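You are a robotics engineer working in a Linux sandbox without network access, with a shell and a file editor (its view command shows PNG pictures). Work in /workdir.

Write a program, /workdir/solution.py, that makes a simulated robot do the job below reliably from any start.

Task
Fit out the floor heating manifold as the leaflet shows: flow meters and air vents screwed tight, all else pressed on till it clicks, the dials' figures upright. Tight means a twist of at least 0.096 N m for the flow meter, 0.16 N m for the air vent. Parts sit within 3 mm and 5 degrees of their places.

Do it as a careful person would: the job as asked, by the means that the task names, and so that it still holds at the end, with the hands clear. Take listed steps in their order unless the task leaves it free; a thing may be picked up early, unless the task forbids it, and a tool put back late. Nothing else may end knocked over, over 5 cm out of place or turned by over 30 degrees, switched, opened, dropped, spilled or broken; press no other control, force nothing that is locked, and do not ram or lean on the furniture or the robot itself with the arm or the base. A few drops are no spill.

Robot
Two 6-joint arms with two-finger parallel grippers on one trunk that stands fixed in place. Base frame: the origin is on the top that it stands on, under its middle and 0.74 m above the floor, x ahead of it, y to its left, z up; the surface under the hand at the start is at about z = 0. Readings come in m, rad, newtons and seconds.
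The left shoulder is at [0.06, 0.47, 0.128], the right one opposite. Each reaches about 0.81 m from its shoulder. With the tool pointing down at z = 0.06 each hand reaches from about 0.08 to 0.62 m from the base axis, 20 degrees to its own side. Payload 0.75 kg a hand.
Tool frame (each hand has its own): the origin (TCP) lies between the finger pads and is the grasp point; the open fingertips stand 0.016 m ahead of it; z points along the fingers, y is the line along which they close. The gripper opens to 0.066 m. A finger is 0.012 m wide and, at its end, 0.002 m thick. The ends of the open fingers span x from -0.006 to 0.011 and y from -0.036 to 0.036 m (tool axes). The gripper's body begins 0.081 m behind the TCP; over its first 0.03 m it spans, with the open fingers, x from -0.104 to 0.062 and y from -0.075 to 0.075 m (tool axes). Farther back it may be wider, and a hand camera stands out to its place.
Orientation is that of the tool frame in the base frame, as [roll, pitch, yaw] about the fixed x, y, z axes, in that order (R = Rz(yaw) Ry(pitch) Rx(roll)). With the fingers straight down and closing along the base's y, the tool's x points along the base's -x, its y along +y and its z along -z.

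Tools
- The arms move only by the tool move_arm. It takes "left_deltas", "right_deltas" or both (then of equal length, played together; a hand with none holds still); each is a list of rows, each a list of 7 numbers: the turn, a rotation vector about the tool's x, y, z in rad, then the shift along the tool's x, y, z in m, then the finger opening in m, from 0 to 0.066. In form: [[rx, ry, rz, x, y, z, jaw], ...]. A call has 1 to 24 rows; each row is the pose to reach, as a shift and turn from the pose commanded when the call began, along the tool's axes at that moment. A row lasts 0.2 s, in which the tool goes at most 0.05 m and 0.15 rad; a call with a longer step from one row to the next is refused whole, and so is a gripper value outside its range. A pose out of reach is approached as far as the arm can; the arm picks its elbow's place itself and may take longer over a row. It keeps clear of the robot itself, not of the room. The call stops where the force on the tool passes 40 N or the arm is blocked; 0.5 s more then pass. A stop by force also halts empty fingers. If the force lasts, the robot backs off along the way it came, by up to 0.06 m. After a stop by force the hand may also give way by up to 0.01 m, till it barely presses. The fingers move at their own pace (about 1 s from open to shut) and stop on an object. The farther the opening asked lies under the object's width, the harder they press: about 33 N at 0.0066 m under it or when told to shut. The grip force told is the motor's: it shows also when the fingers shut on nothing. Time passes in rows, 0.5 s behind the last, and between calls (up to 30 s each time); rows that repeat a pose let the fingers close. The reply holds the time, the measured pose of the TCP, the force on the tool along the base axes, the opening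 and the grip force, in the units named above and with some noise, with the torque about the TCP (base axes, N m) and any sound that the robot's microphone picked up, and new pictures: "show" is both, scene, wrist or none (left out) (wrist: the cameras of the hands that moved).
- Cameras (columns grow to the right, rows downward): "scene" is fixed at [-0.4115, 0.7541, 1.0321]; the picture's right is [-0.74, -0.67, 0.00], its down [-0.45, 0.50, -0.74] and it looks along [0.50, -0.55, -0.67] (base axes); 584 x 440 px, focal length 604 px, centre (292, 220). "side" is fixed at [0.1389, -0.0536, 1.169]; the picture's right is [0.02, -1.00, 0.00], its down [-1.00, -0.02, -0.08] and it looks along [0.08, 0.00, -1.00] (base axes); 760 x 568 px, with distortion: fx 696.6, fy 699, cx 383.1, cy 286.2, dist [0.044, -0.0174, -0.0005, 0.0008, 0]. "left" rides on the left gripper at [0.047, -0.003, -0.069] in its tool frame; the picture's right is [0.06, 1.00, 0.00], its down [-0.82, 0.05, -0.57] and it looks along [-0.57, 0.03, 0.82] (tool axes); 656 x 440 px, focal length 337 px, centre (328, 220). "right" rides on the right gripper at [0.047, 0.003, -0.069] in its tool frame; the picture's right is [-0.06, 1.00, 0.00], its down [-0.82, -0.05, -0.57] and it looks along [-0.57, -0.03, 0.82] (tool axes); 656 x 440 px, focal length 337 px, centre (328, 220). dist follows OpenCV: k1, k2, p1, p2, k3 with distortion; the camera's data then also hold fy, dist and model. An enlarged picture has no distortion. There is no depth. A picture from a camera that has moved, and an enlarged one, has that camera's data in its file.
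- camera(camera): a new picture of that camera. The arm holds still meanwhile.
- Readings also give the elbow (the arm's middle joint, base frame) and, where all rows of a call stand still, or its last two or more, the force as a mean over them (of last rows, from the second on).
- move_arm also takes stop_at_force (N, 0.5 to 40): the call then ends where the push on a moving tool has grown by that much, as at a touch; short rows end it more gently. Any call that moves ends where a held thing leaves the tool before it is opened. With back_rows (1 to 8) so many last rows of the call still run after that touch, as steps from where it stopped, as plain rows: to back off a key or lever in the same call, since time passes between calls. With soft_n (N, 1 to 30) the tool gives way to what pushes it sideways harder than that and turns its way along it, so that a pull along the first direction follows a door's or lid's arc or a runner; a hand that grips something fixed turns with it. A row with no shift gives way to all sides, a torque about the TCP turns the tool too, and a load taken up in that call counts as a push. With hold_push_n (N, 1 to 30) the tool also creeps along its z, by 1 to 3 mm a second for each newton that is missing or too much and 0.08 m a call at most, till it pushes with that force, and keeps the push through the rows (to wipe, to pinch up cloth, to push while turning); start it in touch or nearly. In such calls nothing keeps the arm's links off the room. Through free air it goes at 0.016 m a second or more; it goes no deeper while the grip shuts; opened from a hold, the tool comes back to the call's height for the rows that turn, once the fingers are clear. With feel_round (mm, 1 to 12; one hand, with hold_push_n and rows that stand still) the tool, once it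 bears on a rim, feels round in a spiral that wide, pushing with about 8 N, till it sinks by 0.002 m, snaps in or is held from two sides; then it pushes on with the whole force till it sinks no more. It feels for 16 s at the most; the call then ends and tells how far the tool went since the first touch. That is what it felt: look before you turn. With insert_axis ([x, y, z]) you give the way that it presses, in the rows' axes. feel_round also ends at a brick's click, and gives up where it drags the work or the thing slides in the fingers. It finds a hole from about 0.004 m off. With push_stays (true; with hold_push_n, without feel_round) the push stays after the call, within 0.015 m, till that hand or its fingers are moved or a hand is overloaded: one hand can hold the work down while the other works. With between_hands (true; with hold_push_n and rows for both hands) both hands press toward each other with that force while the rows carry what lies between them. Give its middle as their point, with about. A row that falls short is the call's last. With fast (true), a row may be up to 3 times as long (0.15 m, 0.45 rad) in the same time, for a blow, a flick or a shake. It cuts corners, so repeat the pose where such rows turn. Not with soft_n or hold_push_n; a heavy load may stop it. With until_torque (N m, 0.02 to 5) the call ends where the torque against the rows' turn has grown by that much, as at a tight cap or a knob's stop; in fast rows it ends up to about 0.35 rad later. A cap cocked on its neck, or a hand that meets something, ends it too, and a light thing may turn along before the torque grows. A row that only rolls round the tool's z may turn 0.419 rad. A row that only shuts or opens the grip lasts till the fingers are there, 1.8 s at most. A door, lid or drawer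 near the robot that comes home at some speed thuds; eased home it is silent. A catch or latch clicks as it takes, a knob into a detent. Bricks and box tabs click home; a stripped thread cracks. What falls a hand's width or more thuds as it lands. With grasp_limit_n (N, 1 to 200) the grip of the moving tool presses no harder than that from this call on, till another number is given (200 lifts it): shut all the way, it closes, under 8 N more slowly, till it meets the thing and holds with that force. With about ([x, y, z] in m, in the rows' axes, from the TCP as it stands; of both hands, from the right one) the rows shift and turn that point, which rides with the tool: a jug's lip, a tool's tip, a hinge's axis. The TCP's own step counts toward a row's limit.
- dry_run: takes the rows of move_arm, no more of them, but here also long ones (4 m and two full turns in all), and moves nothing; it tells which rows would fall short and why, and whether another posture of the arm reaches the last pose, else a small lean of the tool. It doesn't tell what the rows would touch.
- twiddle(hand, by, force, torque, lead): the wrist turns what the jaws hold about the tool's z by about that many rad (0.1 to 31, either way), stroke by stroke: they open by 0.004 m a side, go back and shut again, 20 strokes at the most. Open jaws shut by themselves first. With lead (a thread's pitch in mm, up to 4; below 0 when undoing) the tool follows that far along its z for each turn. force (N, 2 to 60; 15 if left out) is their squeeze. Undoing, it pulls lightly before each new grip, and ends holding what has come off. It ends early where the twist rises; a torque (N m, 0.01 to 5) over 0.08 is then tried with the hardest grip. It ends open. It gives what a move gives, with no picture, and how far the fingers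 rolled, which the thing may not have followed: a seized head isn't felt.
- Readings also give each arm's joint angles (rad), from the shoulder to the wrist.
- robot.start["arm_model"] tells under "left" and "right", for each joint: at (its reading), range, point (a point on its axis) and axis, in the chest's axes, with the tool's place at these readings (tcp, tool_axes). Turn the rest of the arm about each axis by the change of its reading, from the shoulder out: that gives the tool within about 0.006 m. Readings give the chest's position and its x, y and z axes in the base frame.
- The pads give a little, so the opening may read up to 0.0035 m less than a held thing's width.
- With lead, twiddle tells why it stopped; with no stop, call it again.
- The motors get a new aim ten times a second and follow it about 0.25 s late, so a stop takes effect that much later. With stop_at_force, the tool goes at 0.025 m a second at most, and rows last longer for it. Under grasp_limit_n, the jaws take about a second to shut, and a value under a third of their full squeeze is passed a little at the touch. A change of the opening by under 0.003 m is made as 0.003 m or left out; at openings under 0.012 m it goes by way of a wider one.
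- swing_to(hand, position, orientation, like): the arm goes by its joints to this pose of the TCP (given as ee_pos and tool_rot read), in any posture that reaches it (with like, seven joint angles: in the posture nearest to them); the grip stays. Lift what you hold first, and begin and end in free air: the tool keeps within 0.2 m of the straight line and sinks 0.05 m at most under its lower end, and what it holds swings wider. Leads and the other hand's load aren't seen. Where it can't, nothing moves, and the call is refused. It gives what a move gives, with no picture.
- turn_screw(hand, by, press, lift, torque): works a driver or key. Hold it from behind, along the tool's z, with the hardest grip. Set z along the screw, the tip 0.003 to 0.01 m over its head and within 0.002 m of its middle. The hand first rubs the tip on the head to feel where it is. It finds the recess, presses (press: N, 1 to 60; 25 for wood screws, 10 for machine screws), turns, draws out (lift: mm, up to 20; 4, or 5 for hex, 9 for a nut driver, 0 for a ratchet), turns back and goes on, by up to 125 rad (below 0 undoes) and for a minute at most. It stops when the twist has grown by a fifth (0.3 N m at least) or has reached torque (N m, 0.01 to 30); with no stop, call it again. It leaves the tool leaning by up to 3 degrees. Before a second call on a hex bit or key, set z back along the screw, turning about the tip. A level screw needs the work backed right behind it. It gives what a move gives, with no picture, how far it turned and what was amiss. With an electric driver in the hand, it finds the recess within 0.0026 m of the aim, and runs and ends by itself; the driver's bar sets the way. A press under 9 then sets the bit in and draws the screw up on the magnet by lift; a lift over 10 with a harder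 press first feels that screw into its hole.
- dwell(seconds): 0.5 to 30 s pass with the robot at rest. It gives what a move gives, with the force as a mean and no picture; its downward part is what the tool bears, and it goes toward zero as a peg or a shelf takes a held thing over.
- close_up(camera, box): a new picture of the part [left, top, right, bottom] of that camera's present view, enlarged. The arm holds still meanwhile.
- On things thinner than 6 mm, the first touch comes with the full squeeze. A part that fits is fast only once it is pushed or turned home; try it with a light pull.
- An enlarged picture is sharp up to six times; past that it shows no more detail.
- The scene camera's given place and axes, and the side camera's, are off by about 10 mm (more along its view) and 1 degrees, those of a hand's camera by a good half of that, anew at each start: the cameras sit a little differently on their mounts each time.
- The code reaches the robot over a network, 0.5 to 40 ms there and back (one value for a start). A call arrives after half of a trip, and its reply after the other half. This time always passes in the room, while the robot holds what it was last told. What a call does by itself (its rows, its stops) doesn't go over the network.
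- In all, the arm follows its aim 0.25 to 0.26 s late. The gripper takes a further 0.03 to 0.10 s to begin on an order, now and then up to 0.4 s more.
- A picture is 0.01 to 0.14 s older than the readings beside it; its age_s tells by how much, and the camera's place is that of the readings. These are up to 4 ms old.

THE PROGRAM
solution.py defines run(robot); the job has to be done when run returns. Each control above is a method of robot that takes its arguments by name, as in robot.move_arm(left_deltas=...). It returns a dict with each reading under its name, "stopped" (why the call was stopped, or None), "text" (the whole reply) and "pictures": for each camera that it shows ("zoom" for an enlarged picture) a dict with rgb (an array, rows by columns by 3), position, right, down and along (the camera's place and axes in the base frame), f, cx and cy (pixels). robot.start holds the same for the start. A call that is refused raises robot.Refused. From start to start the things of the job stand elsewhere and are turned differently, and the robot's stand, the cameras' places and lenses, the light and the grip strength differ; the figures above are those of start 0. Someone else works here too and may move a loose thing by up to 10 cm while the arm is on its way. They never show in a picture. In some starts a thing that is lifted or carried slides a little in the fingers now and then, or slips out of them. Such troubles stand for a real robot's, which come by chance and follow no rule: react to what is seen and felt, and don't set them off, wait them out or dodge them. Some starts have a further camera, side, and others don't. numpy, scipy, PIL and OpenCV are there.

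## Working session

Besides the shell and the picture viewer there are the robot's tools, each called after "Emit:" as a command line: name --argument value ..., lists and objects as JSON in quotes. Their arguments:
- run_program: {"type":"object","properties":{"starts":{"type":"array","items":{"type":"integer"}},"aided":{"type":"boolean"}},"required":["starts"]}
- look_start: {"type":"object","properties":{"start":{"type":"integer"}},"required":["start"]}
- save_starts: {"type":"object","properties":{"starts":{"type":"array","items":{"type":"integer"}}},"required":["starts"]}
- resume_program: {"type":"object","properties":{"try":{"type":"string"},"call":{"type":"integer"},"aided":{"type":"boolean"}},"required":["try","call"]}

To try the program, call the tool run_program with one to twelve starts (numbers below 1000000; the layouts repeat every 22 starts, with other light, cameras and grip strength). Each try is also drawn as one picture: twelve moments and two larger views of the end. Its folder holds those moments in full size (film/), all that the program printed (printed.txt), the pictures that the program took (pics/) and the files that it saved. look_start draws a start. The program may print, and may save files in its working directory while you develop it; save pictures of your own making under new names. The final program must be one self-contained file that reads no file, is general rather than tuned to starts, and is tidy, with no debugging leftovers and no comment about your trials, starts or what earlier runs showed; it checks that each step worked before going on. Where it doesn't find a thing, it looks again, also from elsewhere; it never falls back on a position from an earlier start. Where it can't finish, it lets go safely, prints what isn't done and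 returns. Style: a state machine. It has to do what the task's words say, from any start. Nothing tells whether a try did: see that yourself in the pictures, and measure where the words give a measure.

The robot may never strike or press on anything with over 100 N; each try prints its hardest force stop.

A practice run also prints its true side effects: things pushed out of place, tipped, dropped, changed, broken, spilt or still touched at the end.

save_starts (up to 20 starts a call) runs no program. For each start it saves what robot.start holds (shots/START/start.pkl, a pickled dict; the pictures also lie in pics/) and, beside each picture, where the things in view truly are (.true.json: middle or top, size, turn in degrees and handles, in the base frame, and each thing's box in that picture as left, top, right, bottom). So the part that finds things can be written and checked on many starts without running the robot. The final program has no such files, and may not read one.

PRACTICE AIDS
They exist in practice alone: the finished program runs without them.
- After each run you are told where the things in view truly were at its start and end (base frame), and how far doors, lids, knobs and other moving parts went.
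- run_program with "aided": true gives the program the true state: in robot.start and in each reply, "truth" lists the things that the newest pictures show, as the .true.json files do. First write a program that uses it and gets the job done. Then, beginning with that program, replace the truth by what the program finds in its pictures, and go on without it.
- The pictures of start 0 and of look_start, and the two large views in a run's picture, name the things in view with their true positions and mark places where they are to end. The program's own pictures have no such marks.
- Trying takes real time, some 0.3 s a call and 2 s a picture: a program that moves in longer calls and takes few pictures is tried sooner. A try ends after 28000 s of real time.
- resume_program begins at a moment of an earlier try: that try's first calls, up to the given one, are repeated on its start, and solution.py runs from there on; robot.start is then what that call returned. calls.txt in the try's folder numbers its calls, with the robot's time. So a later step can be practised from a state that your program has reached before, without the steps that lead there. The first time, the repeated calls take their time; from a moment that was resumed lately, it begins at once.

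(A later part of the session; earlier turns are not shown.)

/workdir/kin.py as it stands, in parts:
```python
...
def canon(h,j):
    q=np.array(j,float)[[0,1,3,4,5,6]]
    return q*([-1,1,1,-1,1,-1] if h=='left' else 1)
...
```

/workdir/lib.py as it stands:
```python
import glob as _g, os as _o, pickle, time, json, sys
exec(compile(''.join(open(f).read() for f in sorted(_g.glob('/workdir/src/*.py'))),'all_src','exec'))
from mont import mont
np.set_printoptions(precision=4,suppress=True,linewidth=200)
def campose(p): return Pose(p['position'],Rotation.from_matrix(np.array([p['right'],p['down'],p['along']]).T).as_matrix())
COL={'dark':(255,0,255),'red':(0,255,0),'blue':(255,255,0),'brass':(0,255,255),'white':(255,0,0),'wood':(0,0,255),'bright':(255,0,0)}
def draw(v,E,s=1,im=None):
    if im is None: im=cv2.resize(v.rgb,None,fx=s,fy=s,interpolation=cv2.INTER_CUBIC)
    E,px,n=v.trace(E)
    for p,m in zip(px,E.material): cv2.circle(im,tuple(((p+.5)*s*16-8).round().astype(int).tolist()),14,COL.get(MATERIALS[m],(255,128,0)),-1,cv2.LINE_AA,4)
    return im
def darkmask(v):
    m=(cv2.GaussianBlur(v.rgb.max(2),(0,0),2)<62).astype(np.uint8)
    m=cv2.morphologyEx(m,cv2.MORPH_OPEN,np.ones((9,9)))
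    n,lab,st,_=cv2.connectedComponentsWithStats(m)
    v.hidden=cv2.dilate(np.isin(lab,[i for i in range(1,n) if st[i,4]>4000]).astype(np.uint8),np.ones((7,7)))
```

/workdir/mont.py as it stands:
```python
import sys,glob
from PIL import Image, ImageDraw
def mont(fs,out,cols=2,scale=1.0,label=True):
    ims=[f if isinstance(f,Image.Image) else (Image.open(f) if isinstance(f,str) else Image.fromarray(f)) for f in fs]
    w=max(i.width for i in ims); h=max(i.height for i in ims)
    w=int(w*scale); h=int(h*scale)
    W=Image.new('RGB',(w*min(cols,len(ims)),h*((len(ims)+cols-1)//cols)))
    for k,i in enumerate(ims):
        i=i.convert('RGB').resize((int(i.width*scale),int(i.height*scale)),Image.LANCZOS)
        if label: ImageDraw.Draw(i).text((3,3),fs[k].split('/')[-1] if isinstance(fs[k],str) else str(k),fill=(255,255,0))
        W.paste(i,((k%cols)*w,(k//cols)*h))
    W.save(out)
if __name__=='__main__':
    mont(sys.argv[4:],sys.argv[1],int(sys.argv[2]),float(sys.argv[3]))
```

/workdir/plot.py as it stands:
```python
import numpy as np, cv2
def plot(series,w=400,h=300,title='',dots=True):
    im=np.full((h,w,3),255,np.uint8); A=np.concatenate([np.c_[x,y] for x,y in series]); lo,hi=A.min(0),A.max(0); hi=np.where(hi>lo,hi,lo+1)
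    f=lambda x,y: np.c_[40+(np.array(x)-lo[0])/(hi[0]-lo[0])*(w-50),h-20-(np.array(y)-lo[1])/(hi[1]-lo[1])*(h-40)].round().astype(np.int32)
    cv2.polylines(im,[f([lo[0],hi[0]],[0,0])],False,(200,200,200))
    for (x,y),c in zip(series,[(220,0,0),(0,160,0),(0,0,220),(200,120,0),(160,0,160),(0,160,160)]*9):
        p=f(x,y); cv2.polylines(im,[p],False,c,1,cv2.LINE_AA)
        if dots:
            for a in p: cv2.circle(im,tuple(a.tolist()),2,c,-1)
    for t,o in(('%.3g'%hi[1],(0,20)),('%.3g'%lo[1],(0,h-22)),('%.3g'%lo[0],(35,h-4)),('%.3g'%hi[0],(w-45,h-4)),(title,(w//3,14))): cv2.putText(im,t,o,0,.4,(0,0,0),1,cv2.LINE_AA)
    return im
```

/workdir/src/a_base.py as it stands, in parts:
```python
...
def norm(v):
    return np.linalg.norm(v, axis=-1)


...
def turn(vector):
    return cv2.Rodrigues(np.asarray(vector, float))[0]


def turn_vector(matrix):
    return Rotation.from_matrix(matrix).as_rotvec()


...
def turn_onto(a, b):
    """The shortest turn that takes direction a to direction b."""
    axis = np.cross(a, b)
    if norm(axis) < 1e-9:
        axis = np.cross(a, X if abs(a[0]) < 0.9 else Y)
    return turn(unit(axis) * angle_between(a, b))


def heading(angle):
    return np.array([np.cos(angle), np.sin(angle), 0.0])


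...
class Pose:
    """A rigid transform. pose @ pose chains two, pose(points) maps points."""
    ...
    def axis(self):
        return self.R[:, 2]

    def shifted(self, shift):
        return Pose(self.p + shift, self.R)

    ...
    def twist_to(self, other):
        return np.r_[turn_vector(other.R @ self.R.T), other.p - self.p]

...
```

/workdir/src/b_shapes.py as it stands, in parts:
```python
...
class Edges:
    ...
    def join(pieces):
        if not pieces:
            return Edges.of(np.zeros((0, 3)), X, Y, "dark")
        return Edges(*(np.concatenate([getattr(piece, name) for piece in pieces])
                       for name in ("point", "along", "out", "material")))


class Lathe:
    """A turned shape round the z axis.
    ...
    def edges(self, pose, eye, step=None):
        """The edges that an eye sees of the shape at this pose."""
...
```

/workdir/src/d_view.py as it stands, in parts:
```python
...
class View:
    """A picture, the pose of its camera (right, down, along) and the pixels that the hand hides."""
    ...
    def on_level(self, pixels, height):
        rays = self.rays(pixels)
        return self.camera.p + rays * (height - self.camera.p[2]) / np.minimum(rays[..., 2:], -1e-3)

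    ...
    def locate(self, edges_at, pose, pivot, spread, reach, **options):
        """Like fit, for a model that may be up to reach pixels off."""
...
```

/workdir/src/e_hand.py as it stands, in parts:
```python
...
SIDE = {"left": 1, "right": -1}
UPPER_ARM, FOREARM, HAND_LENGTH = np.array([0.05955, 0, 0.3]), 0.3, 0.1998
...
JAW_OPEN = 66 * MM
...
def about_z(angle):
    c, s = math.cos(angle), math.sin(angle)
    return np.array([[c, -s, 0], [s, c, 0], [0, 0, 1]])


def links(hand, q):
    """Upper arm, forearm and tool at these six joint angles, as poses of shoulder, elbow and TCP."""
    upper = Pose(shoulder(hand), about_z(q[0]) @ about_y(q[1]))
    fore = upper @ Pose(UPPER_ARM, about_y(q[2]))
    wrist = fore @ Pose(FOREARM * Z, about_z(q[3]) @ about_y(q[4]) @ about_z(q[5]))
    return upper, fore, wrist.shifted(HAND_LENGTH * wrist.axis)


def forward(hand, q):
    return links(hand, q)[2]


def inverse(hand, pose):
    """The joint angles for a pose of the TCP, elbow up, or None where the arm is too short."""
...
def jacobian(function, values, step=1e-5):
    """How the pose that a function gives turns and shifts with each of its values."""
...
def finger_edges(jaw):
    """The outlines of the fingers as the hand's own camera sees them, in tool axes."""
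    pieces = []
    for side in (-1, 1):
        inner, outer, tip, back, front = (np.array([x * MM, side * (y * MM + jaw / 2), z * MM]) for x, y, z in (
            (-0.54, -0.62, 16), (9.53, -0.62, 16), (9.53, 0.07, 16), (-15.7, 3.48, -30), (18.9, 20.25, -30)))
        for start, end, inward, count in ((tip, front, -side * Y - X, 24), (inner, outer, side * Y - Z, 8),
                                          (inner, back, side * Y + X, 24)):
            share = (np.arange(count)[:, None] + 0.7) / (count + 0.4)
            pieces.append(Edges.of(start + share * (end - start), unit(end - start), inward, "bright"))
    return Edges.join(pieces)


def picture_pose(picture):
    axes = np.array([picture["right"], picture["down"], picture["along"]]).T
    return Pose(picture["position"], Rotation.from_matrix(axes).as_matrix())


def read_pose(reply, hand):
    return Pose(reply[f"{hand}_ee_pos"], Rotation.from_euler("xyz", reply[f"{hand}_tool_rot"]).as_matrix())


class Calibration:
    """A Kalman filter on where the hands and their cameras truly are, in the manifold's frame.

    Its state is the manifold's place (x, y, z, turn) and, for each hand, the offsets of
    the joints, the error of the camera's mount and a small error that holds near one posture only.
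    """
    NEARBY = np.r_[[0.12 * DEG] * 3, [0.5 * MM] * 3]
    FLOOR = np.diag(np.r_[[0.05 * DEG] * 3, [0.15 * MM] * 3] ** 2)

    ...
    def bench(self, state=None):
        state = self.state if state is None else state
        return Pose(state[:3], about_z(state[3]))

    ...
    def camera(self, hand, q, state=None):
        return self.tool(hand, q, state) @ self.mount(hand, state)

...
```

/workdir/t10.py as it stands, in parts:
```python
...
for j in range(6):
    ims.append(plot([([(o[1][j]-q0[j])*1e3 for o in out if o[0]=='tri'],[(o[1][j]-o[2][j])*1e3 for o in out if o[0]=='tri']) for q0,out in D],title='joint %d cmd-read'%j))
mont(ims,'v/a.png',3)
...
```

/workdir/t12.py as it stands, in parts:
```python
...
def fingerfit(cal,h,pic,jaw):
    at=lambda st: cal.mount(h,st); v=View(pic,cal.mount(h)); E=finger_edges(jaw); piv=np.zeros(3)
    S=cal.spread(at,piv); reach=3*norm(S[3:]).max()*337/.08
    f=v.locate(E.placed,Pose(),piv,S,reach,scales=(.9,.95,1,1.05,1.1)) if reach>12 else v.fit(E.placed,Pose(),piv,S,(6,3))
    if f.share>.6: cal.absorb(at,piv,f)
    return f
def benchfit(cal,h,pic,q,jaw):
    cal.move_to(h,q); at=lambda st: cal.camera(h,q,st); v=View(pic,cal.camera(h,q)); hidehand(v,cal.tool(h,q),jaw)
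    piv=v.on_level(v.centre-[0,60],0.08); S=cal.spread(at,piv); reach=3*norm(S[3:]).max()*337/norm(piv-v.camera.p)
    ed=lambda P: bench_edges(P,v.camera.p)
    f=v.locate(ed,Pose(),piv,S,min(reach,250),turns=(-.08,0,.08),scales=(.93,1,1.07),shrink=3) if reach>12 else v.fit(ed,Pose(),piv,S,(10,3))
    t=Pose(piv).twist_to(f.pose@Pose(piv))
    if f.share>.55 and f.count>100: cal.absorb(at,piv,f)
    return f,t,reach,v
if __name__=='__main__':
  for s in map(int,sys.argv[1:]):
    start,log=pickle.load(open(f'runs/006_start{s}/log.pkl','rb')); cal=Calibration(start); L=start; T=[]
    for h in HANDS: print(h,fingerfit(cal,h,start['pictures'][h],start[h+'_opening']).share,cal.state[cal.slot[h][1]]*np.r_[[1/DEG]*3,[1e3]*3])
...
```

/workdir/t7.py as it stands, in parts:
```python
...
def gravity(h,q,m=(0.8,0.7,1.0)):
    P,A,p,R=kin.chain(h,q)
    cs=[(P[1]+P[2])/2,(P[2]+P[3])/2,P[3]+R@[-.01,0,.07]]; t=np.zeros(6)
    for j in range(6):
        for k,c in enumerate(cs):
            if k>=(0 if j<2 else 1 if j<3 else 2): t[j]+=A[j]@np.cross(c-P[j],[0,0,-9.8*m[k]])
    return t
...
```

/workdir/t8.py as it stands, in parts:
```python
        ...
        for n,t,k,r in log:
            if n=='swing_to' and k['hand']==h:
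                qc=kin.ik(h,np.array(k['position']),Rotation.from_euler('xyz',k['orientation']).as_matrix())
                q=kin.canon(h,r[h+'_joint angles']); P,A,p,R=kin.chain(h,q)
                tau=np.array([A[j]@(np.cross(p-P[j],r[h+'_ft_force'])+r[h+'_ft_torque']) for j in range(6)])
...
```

```bash
cd /workdir && cat > t13.py <<'EOF'
from lib import *
from plot import plot
import kin,t7
A=[]
for s in range(1,7):
    start,log=pickle.load(open(f'runs/006_start{s}/log.pkl','rb')); L=start
    for name,tag,k,r in log:
        if name=='swing_to':
            h=k['hand']; qc=inverse(h,Pose(k['position'],Rotation.from_euler('xyz',k['orientation']).as_matrix())); q=kin.canon(h,r[h+'_joint angles']); q0=kin.canon(h,L[h+'_joint angles'])
            if abs(qc-q).max()<.1: A.append(np.r_[s,qc-q,q-q0,t7.gravity(h,q)])
        if 'clock' in r and name!='camera': L=r
A=np.array(A); ims=[]
from plot import plot
def scat(series,title):
    im=np.full((300,400,3),255,np.uint8); P=np.concatenate([np.c_[x,y] for x,y in series]); lo,hi=P.min(0),P.max(0)+1e-9
    for (x,y),c in zip(series,[(220,0,0),(0,0,220),(0,160,0)]):
        for a in np.c_[40+(x-lo[0])/(hi[0]-lo[0])*350,280-(y-lo[1])/(hi[1]-lo[1])*260].astype(int): cv2.circle(im,tuple(a.tolist()),2,c,-1)
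    for t,o in(('%.3g'%hi[1],(0,20)),('%.3g'%lo[1],(0,278)),('%.3g'%lo[0],(35,296)),('%.3g'%hi[0],(355,296)),(title,(130,14))): cv2.putText(im,t,o,0,.4,(0,0,0),1,cv2.LINE_AA)
    return im
for j in range(6):
    up=A[:,7+j]>.04; dn=A[:,7+j]<-.04; x=A[:,13+j] if j else A[:,7]
    ims.append(scat([(x[up],A[up,1+j]*1e3),(x[dn],A[dn,1+j]*1e3)],'joint %d'%j))
    for m in(up,dn):
        c=np.polyfit(x[m],A[m,1+j]*1e3,1); print(j,c.round(2),(np.polyval(c,x[m])-A[m,1+j]*1e3).std().round(1),A[m,1+j].mean().round(4),[round(float((A[:,1+j]*1e3-np.polyval(c,x))[m&(A[:,0]==s)].mean()),1) for s in range(1,7)])
mont(ims,'v/a.png',3)
EOF
python3 t13.py
```

```text
left [ 0.0468 -0.0028 -0.0691 -0.4902 -0.4617  1.4596] [0.0008 0.0005 0.0007 0.0009 0.0008 0.0009] 
 fk err [-0.0228 -0.0256 -0.0914 -0.0003 -0.0417 -0.05  ] [0.257  0.2803 0.2821 0.0563 0.0581 0.0652]
right [ 0.0471  0.0028 -0.068  -0.4689 -0.498   1.5744] [0.0005 0.0005 0.0003 0.0009 0.0009 0.0008] 
 fk err [-0.0934  0.023  -0.0758 -0.0019 -0.0376  0.0424] [0.232  0.2831 0.2935 0.0532 0.0547 0.0567]
0 [-0.29  1.79] 1.9 0.0017 [0.3, -0.7, -0.1, 0.8, 0.1, -0.6]
0 [-0.45 -2.08] 2.1 -0.0019 [0.8, -0.4, 0.0, 0.2, 0.3, -0.7]
1 [-0.67  0.66] 2.3 -0.0042 [0.3, -0.1, -0.2, -0.9, 0.0, 0.8]
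1 [-3.67 -4.98] 1.9 -0.0237 [-1.1, 0.4, 0.1, -0.3, 0.4, 0.4]
2 [-0.37  1.92] 2.6 0.0004 [0.4, -0.6, 0.5, -0.2, -0.6, 0.4]
2 [  1.58 -23.88] 3.7 -0.0176 [-1.1, 0.4, 0.6, 0.9, 0.5, -1.1]
3 [-11.88   3.24] 2.5 0.0042 [-1.0, 0.4, 0.6, 0.5, -1.0, 0.2]
3 [-15.5   -3.56] 2.6 -0.0048 [-0.2, -0.9, 0.3, -1.2, 0.9, 0.7]
4 [-7.68  4.79] 3.1 0.0048 [0.1, 0.7, -1.0, -0.8, -0.4, 1.5]
4 [-8.42 -3.86] 2.8 -0.0049 [-0.9, -0.5, -0.4, 1.0, 0.9, -0.2]
5 [-26.77   3.96] 3.1 0.004 [0.8, 0.7, -0.3, -0.0, -1.1, 0.0]
5 [-14.32  -3.96] 3.1 -0.0039 [0.2, 0.5, -0.3, 0.6, 0.4, -1.3]
```

View /workdir/v/a.png

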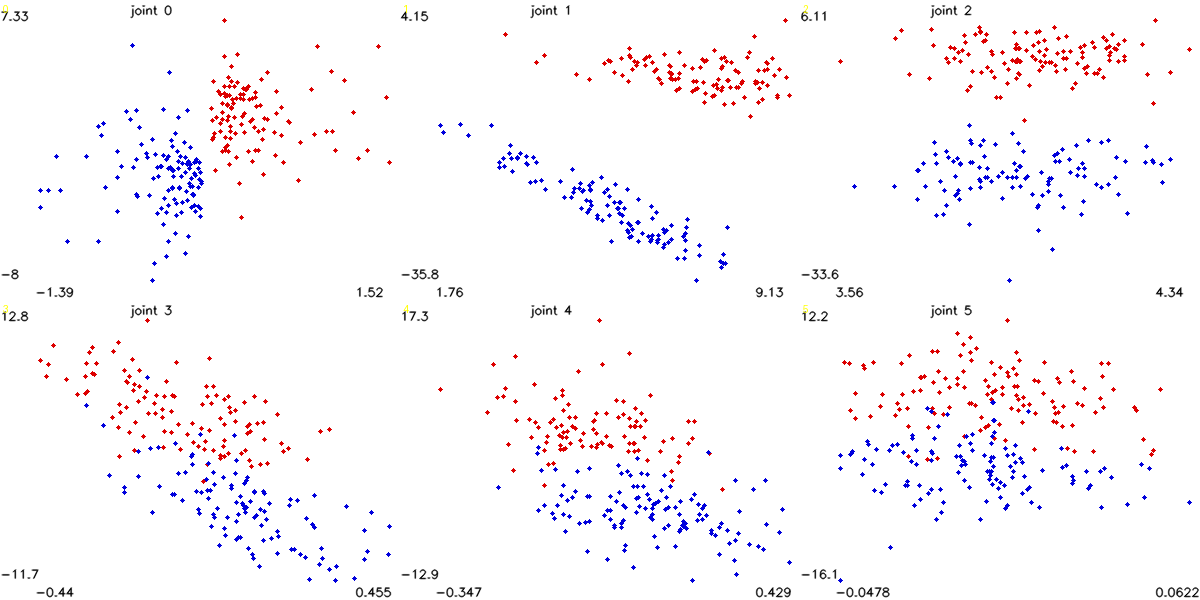

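```bash
cd /workdir && python3 - <<'EOF'
s=open('src/e_hand.py').read()
s=s.replace("np.array([x * MM, side * (y * MM + jaw / 2), z * MM]) for x, y, z in (\n            (-0.54, -0.62, 16), (9.53, -0.62, 16), (9.53, 0.07, 16), (-15.7, 3.48, -30), (18.9, 20.25, -30)))",
"np.array([x * MM, side * (y * MM + jaw / 2), z * MM]) for x, y, z in (\n            (-0.5, -0.6, 14.6), (9.5, -0.6, 14.6), (9.5, 0.1, 14.6), (-15.7, 3.5, -31.4), (18.9, 20.3, -31.4)))")
open('src/e_hand.py','w').write(s)
EOF
cat > src/g_arm.py <<'EOF'


# ---------------------------------------------------------------- moving an arm

def joint_lag(hand, q, way):
    """How far the command has to lead each joint against sag and friction, moving this way (-1 to 1)."""
    upper, fore, tool = links(hand, q)
    wrist = fore(FOREARM * Z)
    masses = ((0.8, (upper.p + fore.p) / 2), (0.7, (fore.p + wrist) / 2), (1.0, wrist + tool.R @ [-0.01, 0, 0.07]))
    joints = ((upper.p, Z, 0), (upper.p, upper.R[:, 1], 0), (fore.p, fore.R[:, 1], 1), (wrist, fore.axis, 2),
              (wrist, fore.R @ about_z(q[3])[:, 1], 2), (wrist, tool.axis, 2))
    load = np.array([sum(9.8 * mass * (axis[1] * (centre - point)[0] - axis[0] * (centre - point)[1])
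                         for mass, centre in masses[first:]) for point, axis, first in joints])
    return 1e-3 * (way * (np.array([1.8, 2.8, 3, 3.5, 4.3, 4]) + 1.5 * np.abs(load))
                   - np.array([0, 2.2, 2.2, 13, 8, 20]) * load - np.array([0, 2.1, 0, 0, 0, 0]))


class Arm:
    """One arm, moved by its joints so that its friction can be allowed for."""

    def __init__(self, robot, hand, calibration):
        self.robot, self.hand, self.calibration = robot, hand, calibration
        self.grip = JAW_OPEN
        self.take(robot.start)
        self.aim = self.q + joint_lag(hand, self.q, 0)

    def take(self, reply):
        self.reply = reply
        self.q = inverse(self.hand, read_pose(reply, self.hand))
        self.jaw = reply[f"{self.hand}_opening"]
        self.force = np.array(reply[f"{self.hand}_ft_force"])

    @property
    def tool(self):
        return self.calibration.tool(self.hand, self.q)

    def joints(self, pose):
        return self.calibration.joints(self.hand, pose)

    def swing(self, q):
        aim = q + joint_lag(self.hand, q, np.tanh((q - self.q) / 0.02))
        pose = forward(self.hand, aim)
        like = np.insert(aim * [-SIDE[self.hand], 1, 1, -SIDE[self.hand], 1, -SIDE[self.hand]], 2, 0)
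        self.take(self.robot.swing_to(hand=self.hand, position=pose.p.tolist(), like=like.tolist(),
                                      orientation=Rotation.from_matrix(pose.R).as_euler("xyz").tolist()))
        self.aim = aim

    def send(self, aims, **options):
        """Plays these joint aims, a row each. Returns why the arm stopped, if it did."""
        for first in range(0, len(aims), 20):
            start, batch = forward(self.hand, self.aim).inv, aims[first:first + 20]
            steps = [start @ forward(self.hand, aim) for aim in batch]
            rows = [[*turn_vector(step.R), *step.p, self.grip] for step in steps]
            self.take(self.robot.move_arm(**{f"{self.hand}_deltas": np.array(rows).tolist()}, **options))
            self.aim = batch[-1]
            if self.reply["stopped"]:
                self.aim = self.q + joint_lag(self.hand, self.q, 0)
                return self.reply["stopped"]
        return None

    def paced(self, aims, step):
        """Aims along the same way, a row's length apart."""
        way = np.array([self.aim, *aims])
        way = np.concatenate([way[:1]] + [np.linspace(a, b, 2 + int(np.abs(b - a).max() / 0.1))[1:]
                                          for a, b in zip(way, way[1:])])
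        poses = [forward(self.hand, aim) for aim in way]
        twists = np.array([a.twist_to(b) for a, b in zip(poses, poses[1:])])
        rows = np.max([norm(twists[:, :3]) / 0.135, norm(twists[:, 3:]) / step, np.abs(np.diff(way, axis=0)).max(1) / 0.2], 0)
        rows = np.r_[0, np.cumsum(rows + 1e-6)]
        moments = np.linspace(0, rows[-1], 1 + int(np.ceil(rows[-1])))[1:]
        return np.array([np.interp(moments, rows, joint) for joint in way.T]).T

    def follow(self, path, step=0.045, **options):
        """Moves through these postures."""
        aims, before, way = [], self.q, np.zeros(6)
        for q in path:
            way = np.clip(way + (q - before) / 0.004, -1, 1)
            lag = joint_lag(self.hand, q, way)
            aims += [before + lag, q + lag]
            before = q
        return self.send(self.paced(aims, step), **options)

    def nudge(self, q):
        """A small correction: joints that have to turn back first take up their friction."""
        need, lag = q - self.q, self.aim - self.q
        edge = joint_lag(self.hand, q, 0.85 * np.sign(need))
        aim = np.where(np.abs(need) < 0.0012, self.aim, q + np.where(need * (edge - lag) > 0, edge, lag))
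        return self.send(self.paced([aim], 0.03))
EOF
cat > x.py <<'EOF'
# experiment helpers (development only)
import glob as _g, os as _o, pickle, time, json, sys
exec(compile(''.join(open(f).read() for f in sorted(_g.glob('/workdir/src/*.py'))),'all_src','exec'))
np.set_printoptions(precision=4,suppress=True,linewidth=200)
DOWN=np.diag([-1.,1,-1])
def down(yaw=0,tilt=0): return turn(Z*yaw*DEG)@DOWN@turn(Y*tilt*DEG)
def say(*a): print(*a,file=open('dev.txt','a'))
def tw(t): return (t*np.r_[[1/DEG]*3,[1e3]*3]).round(1)
class Log:
    def __init__(s,robot): s.r=robot; s.start=robot.start; s.Refused=robot.Refused; s.log=[]
    def __getattr__(s,name):
        def f(**k):
            r=getattr(s.r,name)(**k); s.log.append((name,k,r)); return r
        return f
    def save(s): pickle.dump((s.start,s.log),open('log.pkl','wb'))
EOF
cat > solution.py <<'EOF'
def run(robot):
    import sys; sys.path.insert(0,'/workdir')
    import x; globals().update({k:v for k,v in vars(x).items() if not k.startswith('__')})
    R=Log(robot); cal=Calibration(robot.start); cal.state[:2]=0
    a=Arm(R,'right',cal); h='right'
    P=Pose([0.33,-0.2,0.22],down(40)); a.swing(a.joints(P)); say('swing',tw(P.twist_to(a.tool)))
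    for k in range(8):
        a.send([a.aim+1e-4*(-1)**k]); say('tiny',((a.aim-a.q)*1e3).round(1))
    for k in range(6):
        a.send([a.aim+np.eye(6)[5]*.05*(-1)**k]); say('roll',((a.aim-a.q)*1e3).round(1))
    rng=np.random.default_rng(0)
    for k in range(6):
        G=P.shifted(rng.normal(0,.02,3)); a.follow([a.joints(G)],step=0.045 if k%2 else 0.01); say('follow',tw(G.twist_to(a.tool)))
        for i in range(4): a.nudge(a.joints(G)); say('   nudge',tw(G.twist_to(a.tool)))
    # stiffness: closed fingers on a free spot of the table
    T=np.array([t['centre'][:2] for t in pickle.load(open('/workdir/truth1.pkl','rb'))])
    G=Pose([0.42,-0.41,0.08],down(0)); a.grip=0
    a.follow([a.joints(Pose([0.42,-0.41,0.2],down(0))),a.joints(G)]); say('above',tw(G.twist_to(a.tool)))
    for z in (0.03,0.02,0.01,0.0,-0.01,-0.02,-0.04,-0.06,-0.08,-0.1,-0.06,-0.02,0,0.03):
        G=Pose([0.42,-0.41,z],down(0)); q=a.joints(G); st=a.send(a.paced([q],0.01)); say('z',z,tw(G.twist_to(a.tool)),'lag',((a.aim-a.q)*1e3).round(),a.force,a.reply[h+'_ft_torque'],st)
        if st: say(a.reply['text']); break
    a.swing(a.joints(Pose([0.42,-0.41,0.08],down(0)))); a.follow([a.joints(Pose([0.42,-0.41,0.025],down(0)))])
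    for f in (5,15,30,30):
        a.send([a.aim]*10,hold_push_n=f,push_stays=True); say('hold',f,a.tool.p,turn_vector(a.tool.R@DOWN.T)/DEG,a.force,a.reply['clock'],a.reply['stopped']); say(a.reply['text'].split('right_elbow')[1])
    a.send([a.aim]); say('still',a.tool.p,a.force)
    a.follow([a.joints(a.tool.shifted(0.05*Z))]); say('up',a.tool.p,a.force)
    R.save()
EOF
python3 - <<'EOF'
import json,glob,pickle
j=json.load(open(glob.glob('shots/1/pics/*side.true.json')[0])); print(j if len(str(j))<600 else str(j)[:600]); pickle.dump(j if isinstance(j,list) else j.get('things'),open('truth1.pkl','wb'))
EOF
```

```text
{'time_s': 0.0, 'things': [{'name': 'flow meter', 'centre': [0.208, 0.054, 0.011], 'size': [0.024, 0.024, 0.062], 'yaw': 27.0, 'tilt': 96, 'foot_top_z': [-0.004, 0.026], 'box': [289, 337, 324, 358]}, {'name': 'locking collar', 'centre': [0.294, -0.419, 0.008], 'size': [0.033, 0.033, 0.016], 'yaw': -175.0, 'tilt': 0, 'foot_top_z': [0.0, 0.016], 'box': [556, 308, 576, 327]}, {'name': 'adapter ring', 'centre': [0.183, -0.308, 0.006], 'size': [0.036, 0.036, 0.012], 'yaw': -134.0, 'tilt': 0, 'foot_top_z': [0.0, 0.012], 'box': [494, 364, 515, 385]}, {'name': 'valve actuator', 'centre': [0.242, -0.48
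```

Emit:
run_program --starts '[1]' --aided true

```text
start 1: the program ran to its end; ended at 54 s after 58 calls; force stops 3, the hardest at 48 N; side effects: none; picture: runs/010_start1/film.png
truly, at the start (base frame, m): flow meter middle [0.208, 0.054, 0.011], turned 27.0 degrees; locking collar middle [0.294, -0.419, 0.008], turned -175.0 degrees; adapter ring middle [0.183, -0.308, 0.006], turned -134.0 degrees; valve actuator middle [0.242, -0.482, 0.026], turned 159.0 degrees; flow meter middle [0.268, 0.148, 0.011], turned 107.0 degrees; locking collar middle [0.395, -0.342, 0.008], turned 36.0 degrees; adapter ring middle [0.269, -0.353, 0.006], turned -12.0 degrees; valve actuator middle [0.616, -0.455, 0.026], turned -79.0 degrees; flow meter middle [0.189, 0.303, 0.011], turned 53.0 degrees; locking collar middle [0.529, -0.031, 0.008], turned 175.0 degrees; adapter ring middle [0.518, -0.259, 0.006], turned -95.0 degrees; valve actuator middle [0.504, -0.352, 0.026], turned 89.0 degrees; flow meter middle [0.297, 0.315, 0.011], turned 122.0 degrees; locking collar middle [0.357, -0.461, 0.008], turned -79.0 degrees; adapter ring middle [0.53, -0.153, 0.006], turned 29.0 degrees; valve actuator middle [0.501, -0.471, 0.026], turned 105.0 degrees
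truly, at the end (base frame, m): flow meter middle [0.208, 0.054, 0.011], turned 27.0 degrees; locking collar middle [0.294, -0.419, 0.008], turned -175.0 degrees; adapter ring middle [0.183, -0.308, 0.006], turned -134.0 degrees; valve actuator middle [0.242, -0.482, 0.026], turned 159.0 degrees; flow meter middle [0.268, 0.148, 0.011], turned 107.0 degrees; locking collar middle [0.395, -0.342, 0.008], turned 36.0 degrees; adapter ring middle [0.269, -0.353, 0.006], turned -12.0 degrees; valve actuator middle [0.616, -0.455, 0.026], turned -79.0 degrees; flow meter middle [0.189, 0.303, 0.011], turned 53.0 degrees; locking collar middle [0.529, -0.031, 0.008], turned 175.0 degrees; adapter ring middle [0.518, -0.259, 0.006], turned -95.0 degrees; valve actuator middle [0.504, -0.352, 0.026], turned 89.0 degrees; flow meter middle [0.297, 0.315, 0.011], turned 122.0 degrees; locking collar middle [0.357, -0.461, 0.008], turned -79.0 degrees; adapter ring middle [0.53, -0.153, 0.006], turned 29.0 degrees; valve actuator middle [0.501, -0.471, 0.026], turned 105.0 degrees
```

```bash
cd /workdir && cat $(ls -d runs/*|tail -1)/dev.txt
```

```text
swing [ 0.1 -0.   0.1  0.4  0.3  0.3]
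tiny [  2.7  -3.1 -16.8  -1.6  -2.3   6.4]
tiny [  2.6  -3.6 -16.   -1.7  -2.9   6.3]
tiny [  2.7  -3.3 -15.8  -1.5  -2.    6.4]
tiny [  2.6  -3.9 -15.   -1.6  -2.6   6.3]
tiny [  2.3  -4.3 -13.3  -1.5  -3.6   6. ]
tiny [  2.2  -4.9 -12.8  -1.6  -3.9   5.9]
tiny [  2.3  -5.2 -11.7  -1.5  -4.2   6. ]
tiny [  2.1  -4.5 -12.9  -1.4  -2.1   5.8]
roll [  1.8  -4.7 -12.3  -1.   -2.4   7.4]
roll [ 2.2 -8.2 -8.8 -1.5 -4.4 -2.1]
roll [ 2.1 -8.2 -8.2 -1.3 -5.1  6.8]
roll [ 2.2 -8.  -8.4 -1.4 -4.1 -1.2]
roll [ 1.9 -8.9 -6.9 -1.3 -5.6  8.6]
roll [ 1.7 -7.8 -8.  -1.3 -3.7 -4.6]
follow [ 0.1 -0.1  0.1  0.4 -0.6  0.6]
   nudge [ 0.1 -0.1  0.1  0.5 -0.4  2.1]
   nudge [ 0.   0.  -0.3  0.6 -0.1  0.6]
   nudge [ 0.1 -0.1  0.1  0.6  0.3 -0.3]
   nudge [-0.2  0.2  0.2 -0.4 -0.9 -1.1]
follow [ 0.1 -0.   0.1  0.3  0.4  0.7]
   nudge [-0.1  0.  -0.2  0.5 -0.7 -0.6]
   nudge [-0.1  0.  -0.1  0.3 -0.7 -0.6]
   nudge [ 0.4 -0.3  0.1  0.7  0.8  1.7]
   nudge [ 0.   0.3 -0.2 -1.1 -0.4 -0.8]
follow [ 0.   0.  -0.3  2.3 -0.3 -0. ]
   nudge [ 0.  -0.4  0.2  0.3  2.2 -0.6]
   nudge [ 0.1 -0.4  0.2 -0.5  1.2  0.7]
   nudge [ 0.   0.3  0.  -0.3 -0.5  1.1]
   nudge [ 0.1 -0.1  0.   1.6  0.2 -0.3]
follow [-0.  -0.2  0.1  2.2  1.8  1.9]
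   nudge [-0.1  0.   0.  -0.8 -0.7 -0.4]
   nudge [ 0.7 -0.1 -0.   0.2  2.7  1. ]
   nudge [0.  0.  0.3 0.3 0.6 1.1]
   nudge [-0.2  0.1  0.1 -0.4  0.1  0.2]
follow [ 0.1 -0.1  0.   0.2  0.4 -0.1]
   nudge [-0.1 -0.1  0.  -0.2 -0.3  0.4]
   nudge [-0.  -0.   0.1 -0.8  0.3 -0.5]
   nudge [ 0.1 -0.1 -0.2 -0.3  1.2 -0.2]
   nudge [ 0.1 -0.1 -0.2 -0.2  1.3  0.1]
follow [ 0.2 -0.2  0.  -0.4  0.1 -0.3]
   nudge [-0.2  0.2  0.1  0.3  0.8 -0.4]
   nudge [-0.1  0.1  0.1  0.5  0.8 -0.5]
   nudge [ 0.2 -0.2  0.1  0.2 -0.  -0.8]
   nudge [ 0.2 -0.2 -0.1  0.4  0.3  0. ]
above [ 0.  -0.3  0.1 -0.1 -1.2  1.9]
z 0.03 [ 0.   0.4 -0.3 -0.1 -0.5 -1.2] lag [ 2. -6.  3. -2. -5. -2.] [0.  0.6 1.8] [-0.02, 0.1, -0.01] None
z 0.02 [-0.1  0.5 -0.2 -0.2 -0.4 -1. ] lag [ 1. -6.  5.  0. -8. -3.] [0.5 0.5 2. ] [-0.02, 0.11, -0.02] None
z 0.01 [ 0.   0.2 -0.2 -0.5 -0.4  5.9] lag [  1.  13.   6.  -1. -21.  -1.] [-5.8 -1.6 22.2] [-0.05, 0.3, -0.01] None
z 0.0 [-0.1  0.  -0.2 -0.4 -1.8 16.6] lag [  0. -15.  -7.  -0.  -1.   0.] [ 0.4 -0.6  0.3] [-0.04, 0.1, 0.09] stopped in row 2 (right hand): the force on the tool passed its limit at 47 N (the readings are from after the stop); the commanded pose is now the measured one
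clock: 42.8
left_ee_pos: [0.3302, 0.3553, 0.3317]
left_tool_rot: [3.134, -0.011, 3.141]
left_ft_force: [-1.1, 0.4, -1.5]
left_ft_torque: [-0.04, 0.0, -0.01]
left_opening: 0.066
left_gripper_force: 0.1
left_joint angles: [0.403, -0.155, 0.0, 1.395, -0.002, 1.916, 0.401]
left_elbow: [0.0709, 0.465, 0.4342]
right_ee_pos: [0.4196, -0.4118, 0.0166]
right_tool_rot: [-3.14, 0.0, 3.138]
right_ft_force: [0.4, -0.6, 0.3]
right_ft_torque: [-0.04, 0.1, 0.09]
right_opening: 0.0002
right_gripper_force: 0.1
right_joint angles: [0.161, 0.246, 0.0, 2.002, -0.002, 0.895, 0.164]
right_elbow: [0.189, -0.4489, 0.4042]
right joints allow a turn about the tool's z of: [2.793, -3.142]
chest position: [-0.0001, -0.0002, 0.1282]
chest axes: [[1.0, 0.0001, 0.0], [-0.0001, 1.0, 0.0], [0.0, 0.0, 1.0]]
stops so far: 1, the hardest at 47 N
stopped in row 2 (right hand): the force on the tool passed its limit at 47 N (the readings are from after the stop); the commanded pose is now the measured one
hold 5 [ 0.421  -0.4093  0.0166] [ 0.0341 -0.2292  0.0913] [1.  0.  4.9] 47.2 None
: [0.1898, -0.448, 0.4039]
right joints allow a turn about the tool's z of: [2.793, -3.142]
chest position: [-0.0001, -0.0002, 0.1282]
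chest axes: [[1.0, 0.0, 0.0001], [0.0, 1.0, -0.0001], [-0.0001, 0.0001, 1.0]]
stops so far: 1, the hardest at 47 N
hold 15 [ 0.421  -0.4091  0.0163] [ 0.0915 -0.2864  0.0915] [-2.9 -1.2 14.8] 49.8 None
: [0.1898, -0.448, 0.4039]
right joints allow a turn about the tool's z of: [2.793, -3.142]
chest position: [-0.0001, -0.0002, 0.1282]
chest axes: [[1.0, 0.0, 0.0002], [0.0, 1.0, -0.0002], [-0.0002, 0.0002, 1.0]]
stops so far: 1, the hardest at 47 N
hold 30 [ 0.4209 -0.4093  0.0167] [ 0.0343 -0.4583  0.0914] [-1.4 -0.6  5.4] 51.0 stopped in row 4 (right hand): the force on the tool passed its limit at 43 N (the readings are from after the stop); the commanded pose is now the measured one
: [0.189, -0.4479, 0.4039]
right joints allow a turn about the tool's z of: [2.793, -3.142]
chest position: [-0.0001, -0.0002, 0.1282]
chest axes: [[1.0, 0.0, 0.0001], [0.0, 1.0, -0.0001], [-0.0001, 0.0001, 1.0]]
stops so far: 2, the hardest at 47 N
stopped in row 4 (right hand): the force on the tool passed its limit at 43 N (the readings are from after the stop); the commanded pose is now the measured one
hold 30 [ 0.4209 -0.4093  0.0167] [ 0.0343 -0.4583  0.0914] [-2.6 -1.8  3.5] 52.3 stopped in row 5 (right hand): the force on the tool passed its limit at 48 N (the readings are from after the stop); the commanded pose is now the measured one
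: [0.1891, -0.448, 0.4049]
right joints allow a turn about the tool's z of: [2.793, -3.142]
chest position: [-0.0001, -0.0002, 0.1282]
chest axes: [[1.0, 0.0001, 0.0001], [-0.0001, 1.0, -0.0001], [-0.0001, 0.0001, 1.0]]
stops so far: 3, the hardest at 48 N
stopped in row 5 (right hand): the force on the tool passed its limit at 48 N (the readings are from after the stop); the commanded pose is now the measured one
still [ 0.4209 -0.4093  0.0168] [-0.1 -0.6  3.6]
up [ 0.4212 -0.4094  0.064 ] [-0.3  0.4 -2.8]
```

```bash
cd /workdir && cat > src/c_parts.py <<'EOF'


# ---------------------------------------------------------------- the loose parts

METER_SHAPE = Lathe((0, 0, "brass"), (7.9, 0, "brass"), (7.9, 9, "dark"), (12, 9, "dark"), (12, 21, "dark"),
                    (8.8, 26.5, "white"), (8.5, 26.5, "white"), (8.5, 59, "white"), (6, 62, "white"), (0, 62, None))
VENT_SHAPE = Lathe((0, 0, "brass"), (6.9, 0, "brass"), (6.9, 9, "brass"), (10, 9, "brass"), (15, 17, "brass"),
                   (15, 38, "brass"), (15.6, 38, "brass"), (15.6, 48, "brass"), (12, 52, "brass"), (4.5, 52, "dark"),
                   (4.5, 62, "dark"), (0, 62, None))
COLLAR_SHAPE = Lathe((12.3, 0, "red"), (16.3, 0, "red"), (16.3, 16, "red"), (12.3, 16, "red"), (12.3, 0, None))
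RING_SHAPE = Lathe((15.1, 0, "dark"), (18, 0, "dark"), (18, 12, "dark"), (15.1, 12, "dark"), (15.1, 0, None))
ACTUATOR_SHAPE = Lathe((21, 0, "white"), (22, 0, "white"), (22, 11, "dark"), (22, 13, "white"), (22, 45, "white"),
                       (17, 50, "white"), (10, 50, "blue"), (10, 52, "blue"), (0, 52, None))


def dial_shape(colour):
    return Lathe((0, 0, "brass"), (4, 0, "brass"), (4, 16, colour), (20, 16, colour), (20, 30, colour),
                 (17.5, 30, "white"), (0, 30, None))
EOF
cat > t14.py <<'EOF'
from lib import *
from t12 import *
s=1
start,log=pickle.load(open(f'runs/006_start{s}/log.pkl','rb')); cal=Calibration(start); L=start
for h in HANDS: fingerfit(cal,h,start['pictures'][h],start[h+'_opening'])
for name,tag,k,r in log:
    if name!='camera': L=r; continue
    h=k['camera']; pic=r['pictures'][h]; q=inverse(h,picture_pose(pic)@cal.drawn[h].inv); benchfit(cal,h,pic,q,L[h+'_opening'])
out=[]
for run in ('005_start1','008_start1'):
  start,log=pickle.load(open(f'runs/{run}/log.pkl','rb'))
  for i,(name,tag,k,r) in enumerate(log):
    if name=='camera' and k['camera'] in HANDS:
        h=k['camera']; pic=r['pictures'][h]; q=inverse(h,picture_pose(pic)@cal.drawn[h].inv); f,*_=benchfit(cal,h,pic,q,.066); C=cal.bench()@cal.camera(h,q); print(run,i+1,h,'%.2f'%f.share,f.count); out.append((run,i+1,pic,C.p,C.R)); G=picture_pose(pic)
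    if name=='close_up' and k['camera'] in HANDS:
        z=r['pictures']['zoom']; Cz=C@G.inv@picture_pose(z); out.append((run,i+1,z,Cz.p,Cz.R)); print('  zoom',i+1,z['f'],z['cx'],z['cy'],norm(turn_vector(G.R.T@picture_pose(z).R)))
pickle.dump(out,open('zooms.pkl','wb')); print(cal.state[:4])
EOF
python3 t14.py; python3 - <<'EOF'
import pickle
for t in pickle.load(open('/workdir/truth1.pkl','rb')): print(t)
EOF
```

```text
005_start1 2 left 0.87 633
005_start1 4 left 0.83 406
005_start1 6 left 0.80 657
005_start1 8 left 0.99 144
005_start1 10 left 0.99 118
005_start1 12 left 1.00 95
005_start1 14 right 0.87 678
005_start1 16 right 0.89 565
005_start1 18 right 0.76 253
005_start1 20 right 0.83 12
005_start1 22 right 0.81 16
008_start1 4 left 0.72 326
  zoom 5 899.2 334.5 371.1 0.0007690192225202569
008_start1 8 left 0.76 581
  zoom 9 915.9 345.1 330.7 0.0001541023328678962
008_start1 12 left 0.70 582
  zoom 13 919.3 333.6 327.1 5.2463333487366264e-05
008_start1 16 left 0.99 187
  zoom 17 814.8 322.2 343.3 7.046518171845061e-05
008_start1 20 left 1.00 158
  zoom 21 818.4 327.9 360.4 6.921579979944799e-05
008_start1 24 left 1.00 54
  zoom 25 1054.0 333.8 399.3 0.0001086357458337603
{'name': 'flow meter', 'centre': [0.208, 0.054, 0.011], 'size': [0.024, 0.024, 0.062], 'yaw': 27.0, 'tilt': 96, 'foot_top_z': [-0.004, 0.026], 'box': [289, 337, 324, 358]}
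{'name': 'locking collar', 'centre': [0.294, -0.419, 0.008], 'size': [0.033, 0.033, 0.016], 'yaw': -175.0, 'tilt': 0, 'foot_top_z': [0.0, 0.016], 'box': [556, 308, 576, 327]}
{'name': 'adapter ring', 'centre': [0.183, -0.308, 0.006], 'size': [0.036, 0.036, 0.012], 'yaw': -134.0, 'tilt': 0, 'foot_top_z': [0.0, 0.012], 'box': [494, 364, 515, 385]}
{'name': 'valve actuator', 'centre': [0.242, -0.482, 0.026], 'size': [0.044, 0.044, 0.052], 'yaw': 159.0, 'tilt': 0, 'foot_top_z': [0.0, 0.052], 'box': [587, 333, 620, 360]}
{'name': 'flow meter', 'centre': [0.268, 0.148, 0.011], 'size': [0.024, 0.024, 0.062], 'yaw': 107.0, 'tilt': 96, 'foot_top_z': [-0.007, 0.028], 'box': [252, 294, 266, 329]}
{'name': 'locking collar', 'centre': [0.395, -0.342, 0.008], 'size': [0.033, 0.033, 0.016], 'yaw': 36.0, 'tilt': 0, 'foot_top_z': [0.0, 0.016], 'box': [515, 253, 534, 272]}
{'name': 'adapter ring', 'centre': [0.269, -0.353, 0.006], 'size': [0.036, 0.036, 0.012], 'yaw': -12.0, 'tilt': 0, 'foot_top_z': [0.0, 0.012], 'box': [519, 319, 540, 339]}
{'name': 'valve actuator', 'centre': [0.616, -0.455, 0.026], 'size': [0.044, 0.044, 0.052], 'yaw': -79.0, 'tilt': 0, 'foot_top_z': [0.0, 0.052], 'box': [571, 139, 602, 170]}
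{'name': 'flow meter', 'centre': [0.189, 0.303, 0.011], 'size': [0.024, 0.024, 0.062], 'yaw': 53.0, 'tilt': 96, 'foot_top_z': [-0.007, 0.028], 'box': [151, 337, 186, 360]}
{'name': 'locking collar', 'centre': [0.529, -0.031, 0.008], 'size': [0.033, 0.033, 0.016], 'yaw': 175.0, 'tilt': 0, 'foot_top_z': [0.0, 0.016], 'box': [357, 176, 374, 195]}
{'name': 'adapter ring', 'centre': [0.518, -0.259, 0.006], 'size': [0.036, 0.036, 0.012], 'yaw': -95.0, 'tilt': 0, 'foot_top_z': [0.0, 0.012], 'box': [472, 189, 492, 209]}
{'name': 'valve actuator', 'centre': [0.504, -0.352, 0.026], 'size': [0.044, 0.044, 0.052], 'yaw': 89.0, 'tilt': 0, 'foot_top_z': [0.0, 0.052], 'box': [518, 190, 546, 220]}
{'name': 'flow meter', 'centre': [0.297, 0.315, 0.011], 'size': [0.024, 0.024, 0.062], 'yaw': 122.0, 'tilt': 96, 'foot_top_z': [-0.007, 0.028], 'box': [162, 272, 176, 307]}
{'name': 'locking collar', 'centre': [0.357, -0.461, 0.008], 'size': [0.033, 0.033, 0.016], 'yaw': -79.0, 'tilt': 0, 'foot_top_z': [0.0, 0.016], 'box': [578, 276, 599, 295]}
{'name': 'adapter ring', 'centre': [0.53, -0.153, 0.006], 'size': [0.036, 0.036, 0.012], 'yaw': 29.0, 'tilt': 0, 'foot_top_z': [0.0, 0.012], 'box': [418, 179, 438, 199]}
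{'name': 'valve actuator', 'centre': [0.501, -0.471, 0.026], 'size': [0.044, 0.044, 0.052], 'yaw': 105.0, 'tilt': 0, 'foot_top_z': [0.0, 0.052], 'box': [580, 196, 611, 226]}Traceback (most recent call last):
  File "/workdir/t14.py", line 14, in <module>
    h=k['camera']; pic=r['pictures'][h]; q=inverse(h,picture_pose(pic)@cal.drawn[h].inv); f,*_=benchfit(cal,h,pic,q,.066); C=cal.bench()@cal.camera(h,q); print(run,i+1,h,'%.2f'%f.share,f.count); out.append((run,i+1,pic,C.p,C.R)); G=picture_pose(pic)
                                                                                               ~~~~~~~~^^^^^^^^^^^^^^^^^^
  File "/workdir/t12.py", line 11, in benchfit
    cal.move_to(h,q); at=lambda st: cal.camera(h,q,st); v=View(pic,cal.camera(h,q)); hidehand(v,cal.tool(h,q),jaw)
    ~~~~~~~~~~~^^^^^
  File "all_src", line 664, in move_to
  File "all_src", line 639, in nearness
TypeError: unsupported operand type(s) for -: 'NoneType' and 'float'
```

```bash
cd /workdir && python3 - <<'EOF'
s=open('src/e_hand.py').read()
s=s.replace('''class Calibration:''','''def joint_signs(hand):
    return np.array([-SIDE[hand], 1, 1, -SIDE[hand], 1, -SIDE[hand]])


def read_joints(reply, hand):
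    """The six joint readings, refined by the finer reading of the tool's pose."""
    q = np.delete(reply[f"{hand}_joint angles"], 2) * joint_signs(hand)
    weights = np.r_[1, 1, 1, 3, 3, 3]
    slopes = weights[:, None] * jacobian(lambda angles: forward(hand, angles), q)
    miss = weights * forward(hand, q).twist_to(read_pose(reply, hand))
    return q + np.linalg.solve(slopes.T @ slopes + 0.5 * np.eye(6), slopes.T @ miss)


class Calibration:''')
open('src/e_hand.py','w').write(s)
s=open('src/g_arm.py').read()
s=s.replace("inverse(self.hand, read_pose(reply, self.hand))","read_joints(reply, self.hand)").replace("aim * [-SIDE[self.hand], 1, 1, -SIDE[self.hand], 1, -SIDE[self.hand]]","aim * joint_signs(self.hand)")
s=s.replace("self.aim = self.q + joint_lag(self.hand, self.q, 0)\n                return","self.aim = self.q\n                return")
open('src/g_arm.py','w').write(s)
s=open('t14.py').read()
s=s.replace("  for i,(name,tag,k,r) in enumerate(log):\n","  for i,(name,tag,k,r) in enumerate(log):\n    if name in('move_arm','swing_to'): L=r\n").replace("q=inverse(h,picture_pose(pic)@cal.drawn[h].inv); f,*_","q=read_joints(L,h); f,*_")
open('t14.py','w').write(s)
EOF
python3 t14.py | tail -9
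cat > t15.py <<'EOF'
from lib import *
Zs={(r[:3],i):(p,Pose(a,b)) for r,i,p,a,b in pickle.load(open('zooms.pkl','rb'))}
def lying(c,yaw,tilt,mid):
    ax=heading(yaw*DEG)*np.sin(tilt*DEG)+Z*np.cos(tilt*DEG); return Pose(np.array(c)-mid*ax,turn_onto(Z,ax))
def fitpart(key,shape,P,sp=None,px=None,h=0):
    v=View(*Zs[key]); 
    mid=P(Z*(shape.top/2))
    if px is not None: P=P.shifted(v.on_level(px,mid[2])-mid); mid=P(Z*shape.top/2)
    S=np.diag(sp if sp is not None else [1e-4,1e-4,.1,.004,.004,.0003])
    ed=lambda Q: shape.edges(Q,v.camera.p,0.7*MM)
    f=v.locate(ed,P,mid,S,40,turns=(-.15,0,.15)); print(key,'%.2f'%f.share,f.pose(Z*shape.top/2),f.pose.axis)
    return v,f,draw(v,ed(f.pose),1.5)
if __name__=='__main__':
    ims=[]
    v=View(*Zs['008',17]); a,b=v.on_level([[500,260],[170,135]],0.011); yaw=np.arctan2(*(b-a)[1::-1])/DEG; print(yaw)
    ims.append(fitpart(('008',17),METER_SHAPE,lying([.297,.315,.011],yaw,96,.031),px=(330,200))[2])
    v=View(*Zs['008',21]); a,b=v.on_level([[312,330],[320,10]],0.015); yaw=np.arctan2(*(b-a)[1::-1])/DEG
    ims.append(fitpart(('008',21),VENT_SHAPE,lying([.365,.345,.0152],yaw,89,.031),px=(316,170))[2])
    k=sorted(k for k in Zs if k[0]=='008'); print(k)
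    ims.append(fitpart(k[-3],COLLAR_SHAPE,Pose(),px=(242,262))[2])
    ims.append(fitpart(k[-3],RING_SHAPE,Pose(),px=(536,170))[2])
    ims.append(fitpart(k[-1],ACTUATOR_SHAPE,Pose(),px=(355,215))[2])
    ims.append(fitpart(('008',25),dial_shape('red'),Pose(),px=(385,20))[2])
    mont(ims,'v/a.png',2)
EOF
python3 t15.py
```

```text
008_start1 28 left 0.65 16
  zoom 29 1869.0 1818.8 -167.3 0.0
008_start1 33 right 0.79 638
  zoom 34 809.9 321.6 337.1 0.0001398622867373064
008_start1 37 right 0.00 0
  zoom 38 655.1 315.5 329.1 0.00011522262866775397
008_start1 41 right 0.00 6
  zoom 42 786.7 320.8 352.7 0.00016406245192703226
[ 0.3579 -0.0755  0.0027 -0.0153]
-170.0738207166669
('008', 17) 0.47 [0.2959 0.311  0.0108] [-0.978  -0.1808 -0.1045]
('008', 21) 0.44 [0.3596 0.3422 0.0148] [-0.4989  0.8665  0.0174]
[('008', 4), ('008', 5), ('008', 8), ('008', 9), ('008', 12), ('008', 13), ('008', 16), ('008', 17), ('008', 20), ('008', 21), ('008', 24), ('008', 25), ('008', 28), ('008', 29), ('008', 33), ('008', 34), ('008', 37), ('008', 38), ('008', 41), ('008', 42)]
('008', 38) 0.61 [ 0.2837 -0.4242  0.0075] [-0. -0.  1.]
('008', 38) 0.51 [ 0.2582 -0.3578  0.0065] [-0.  0.  1.]
('008', 42) 0.60 [ 0.4922 -0.3595  0.0256] [ 0. -0.  1.]
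('008', 25) 0.72 [0.4372 0.2984 0.0156] [-0. -0.  1.]
```

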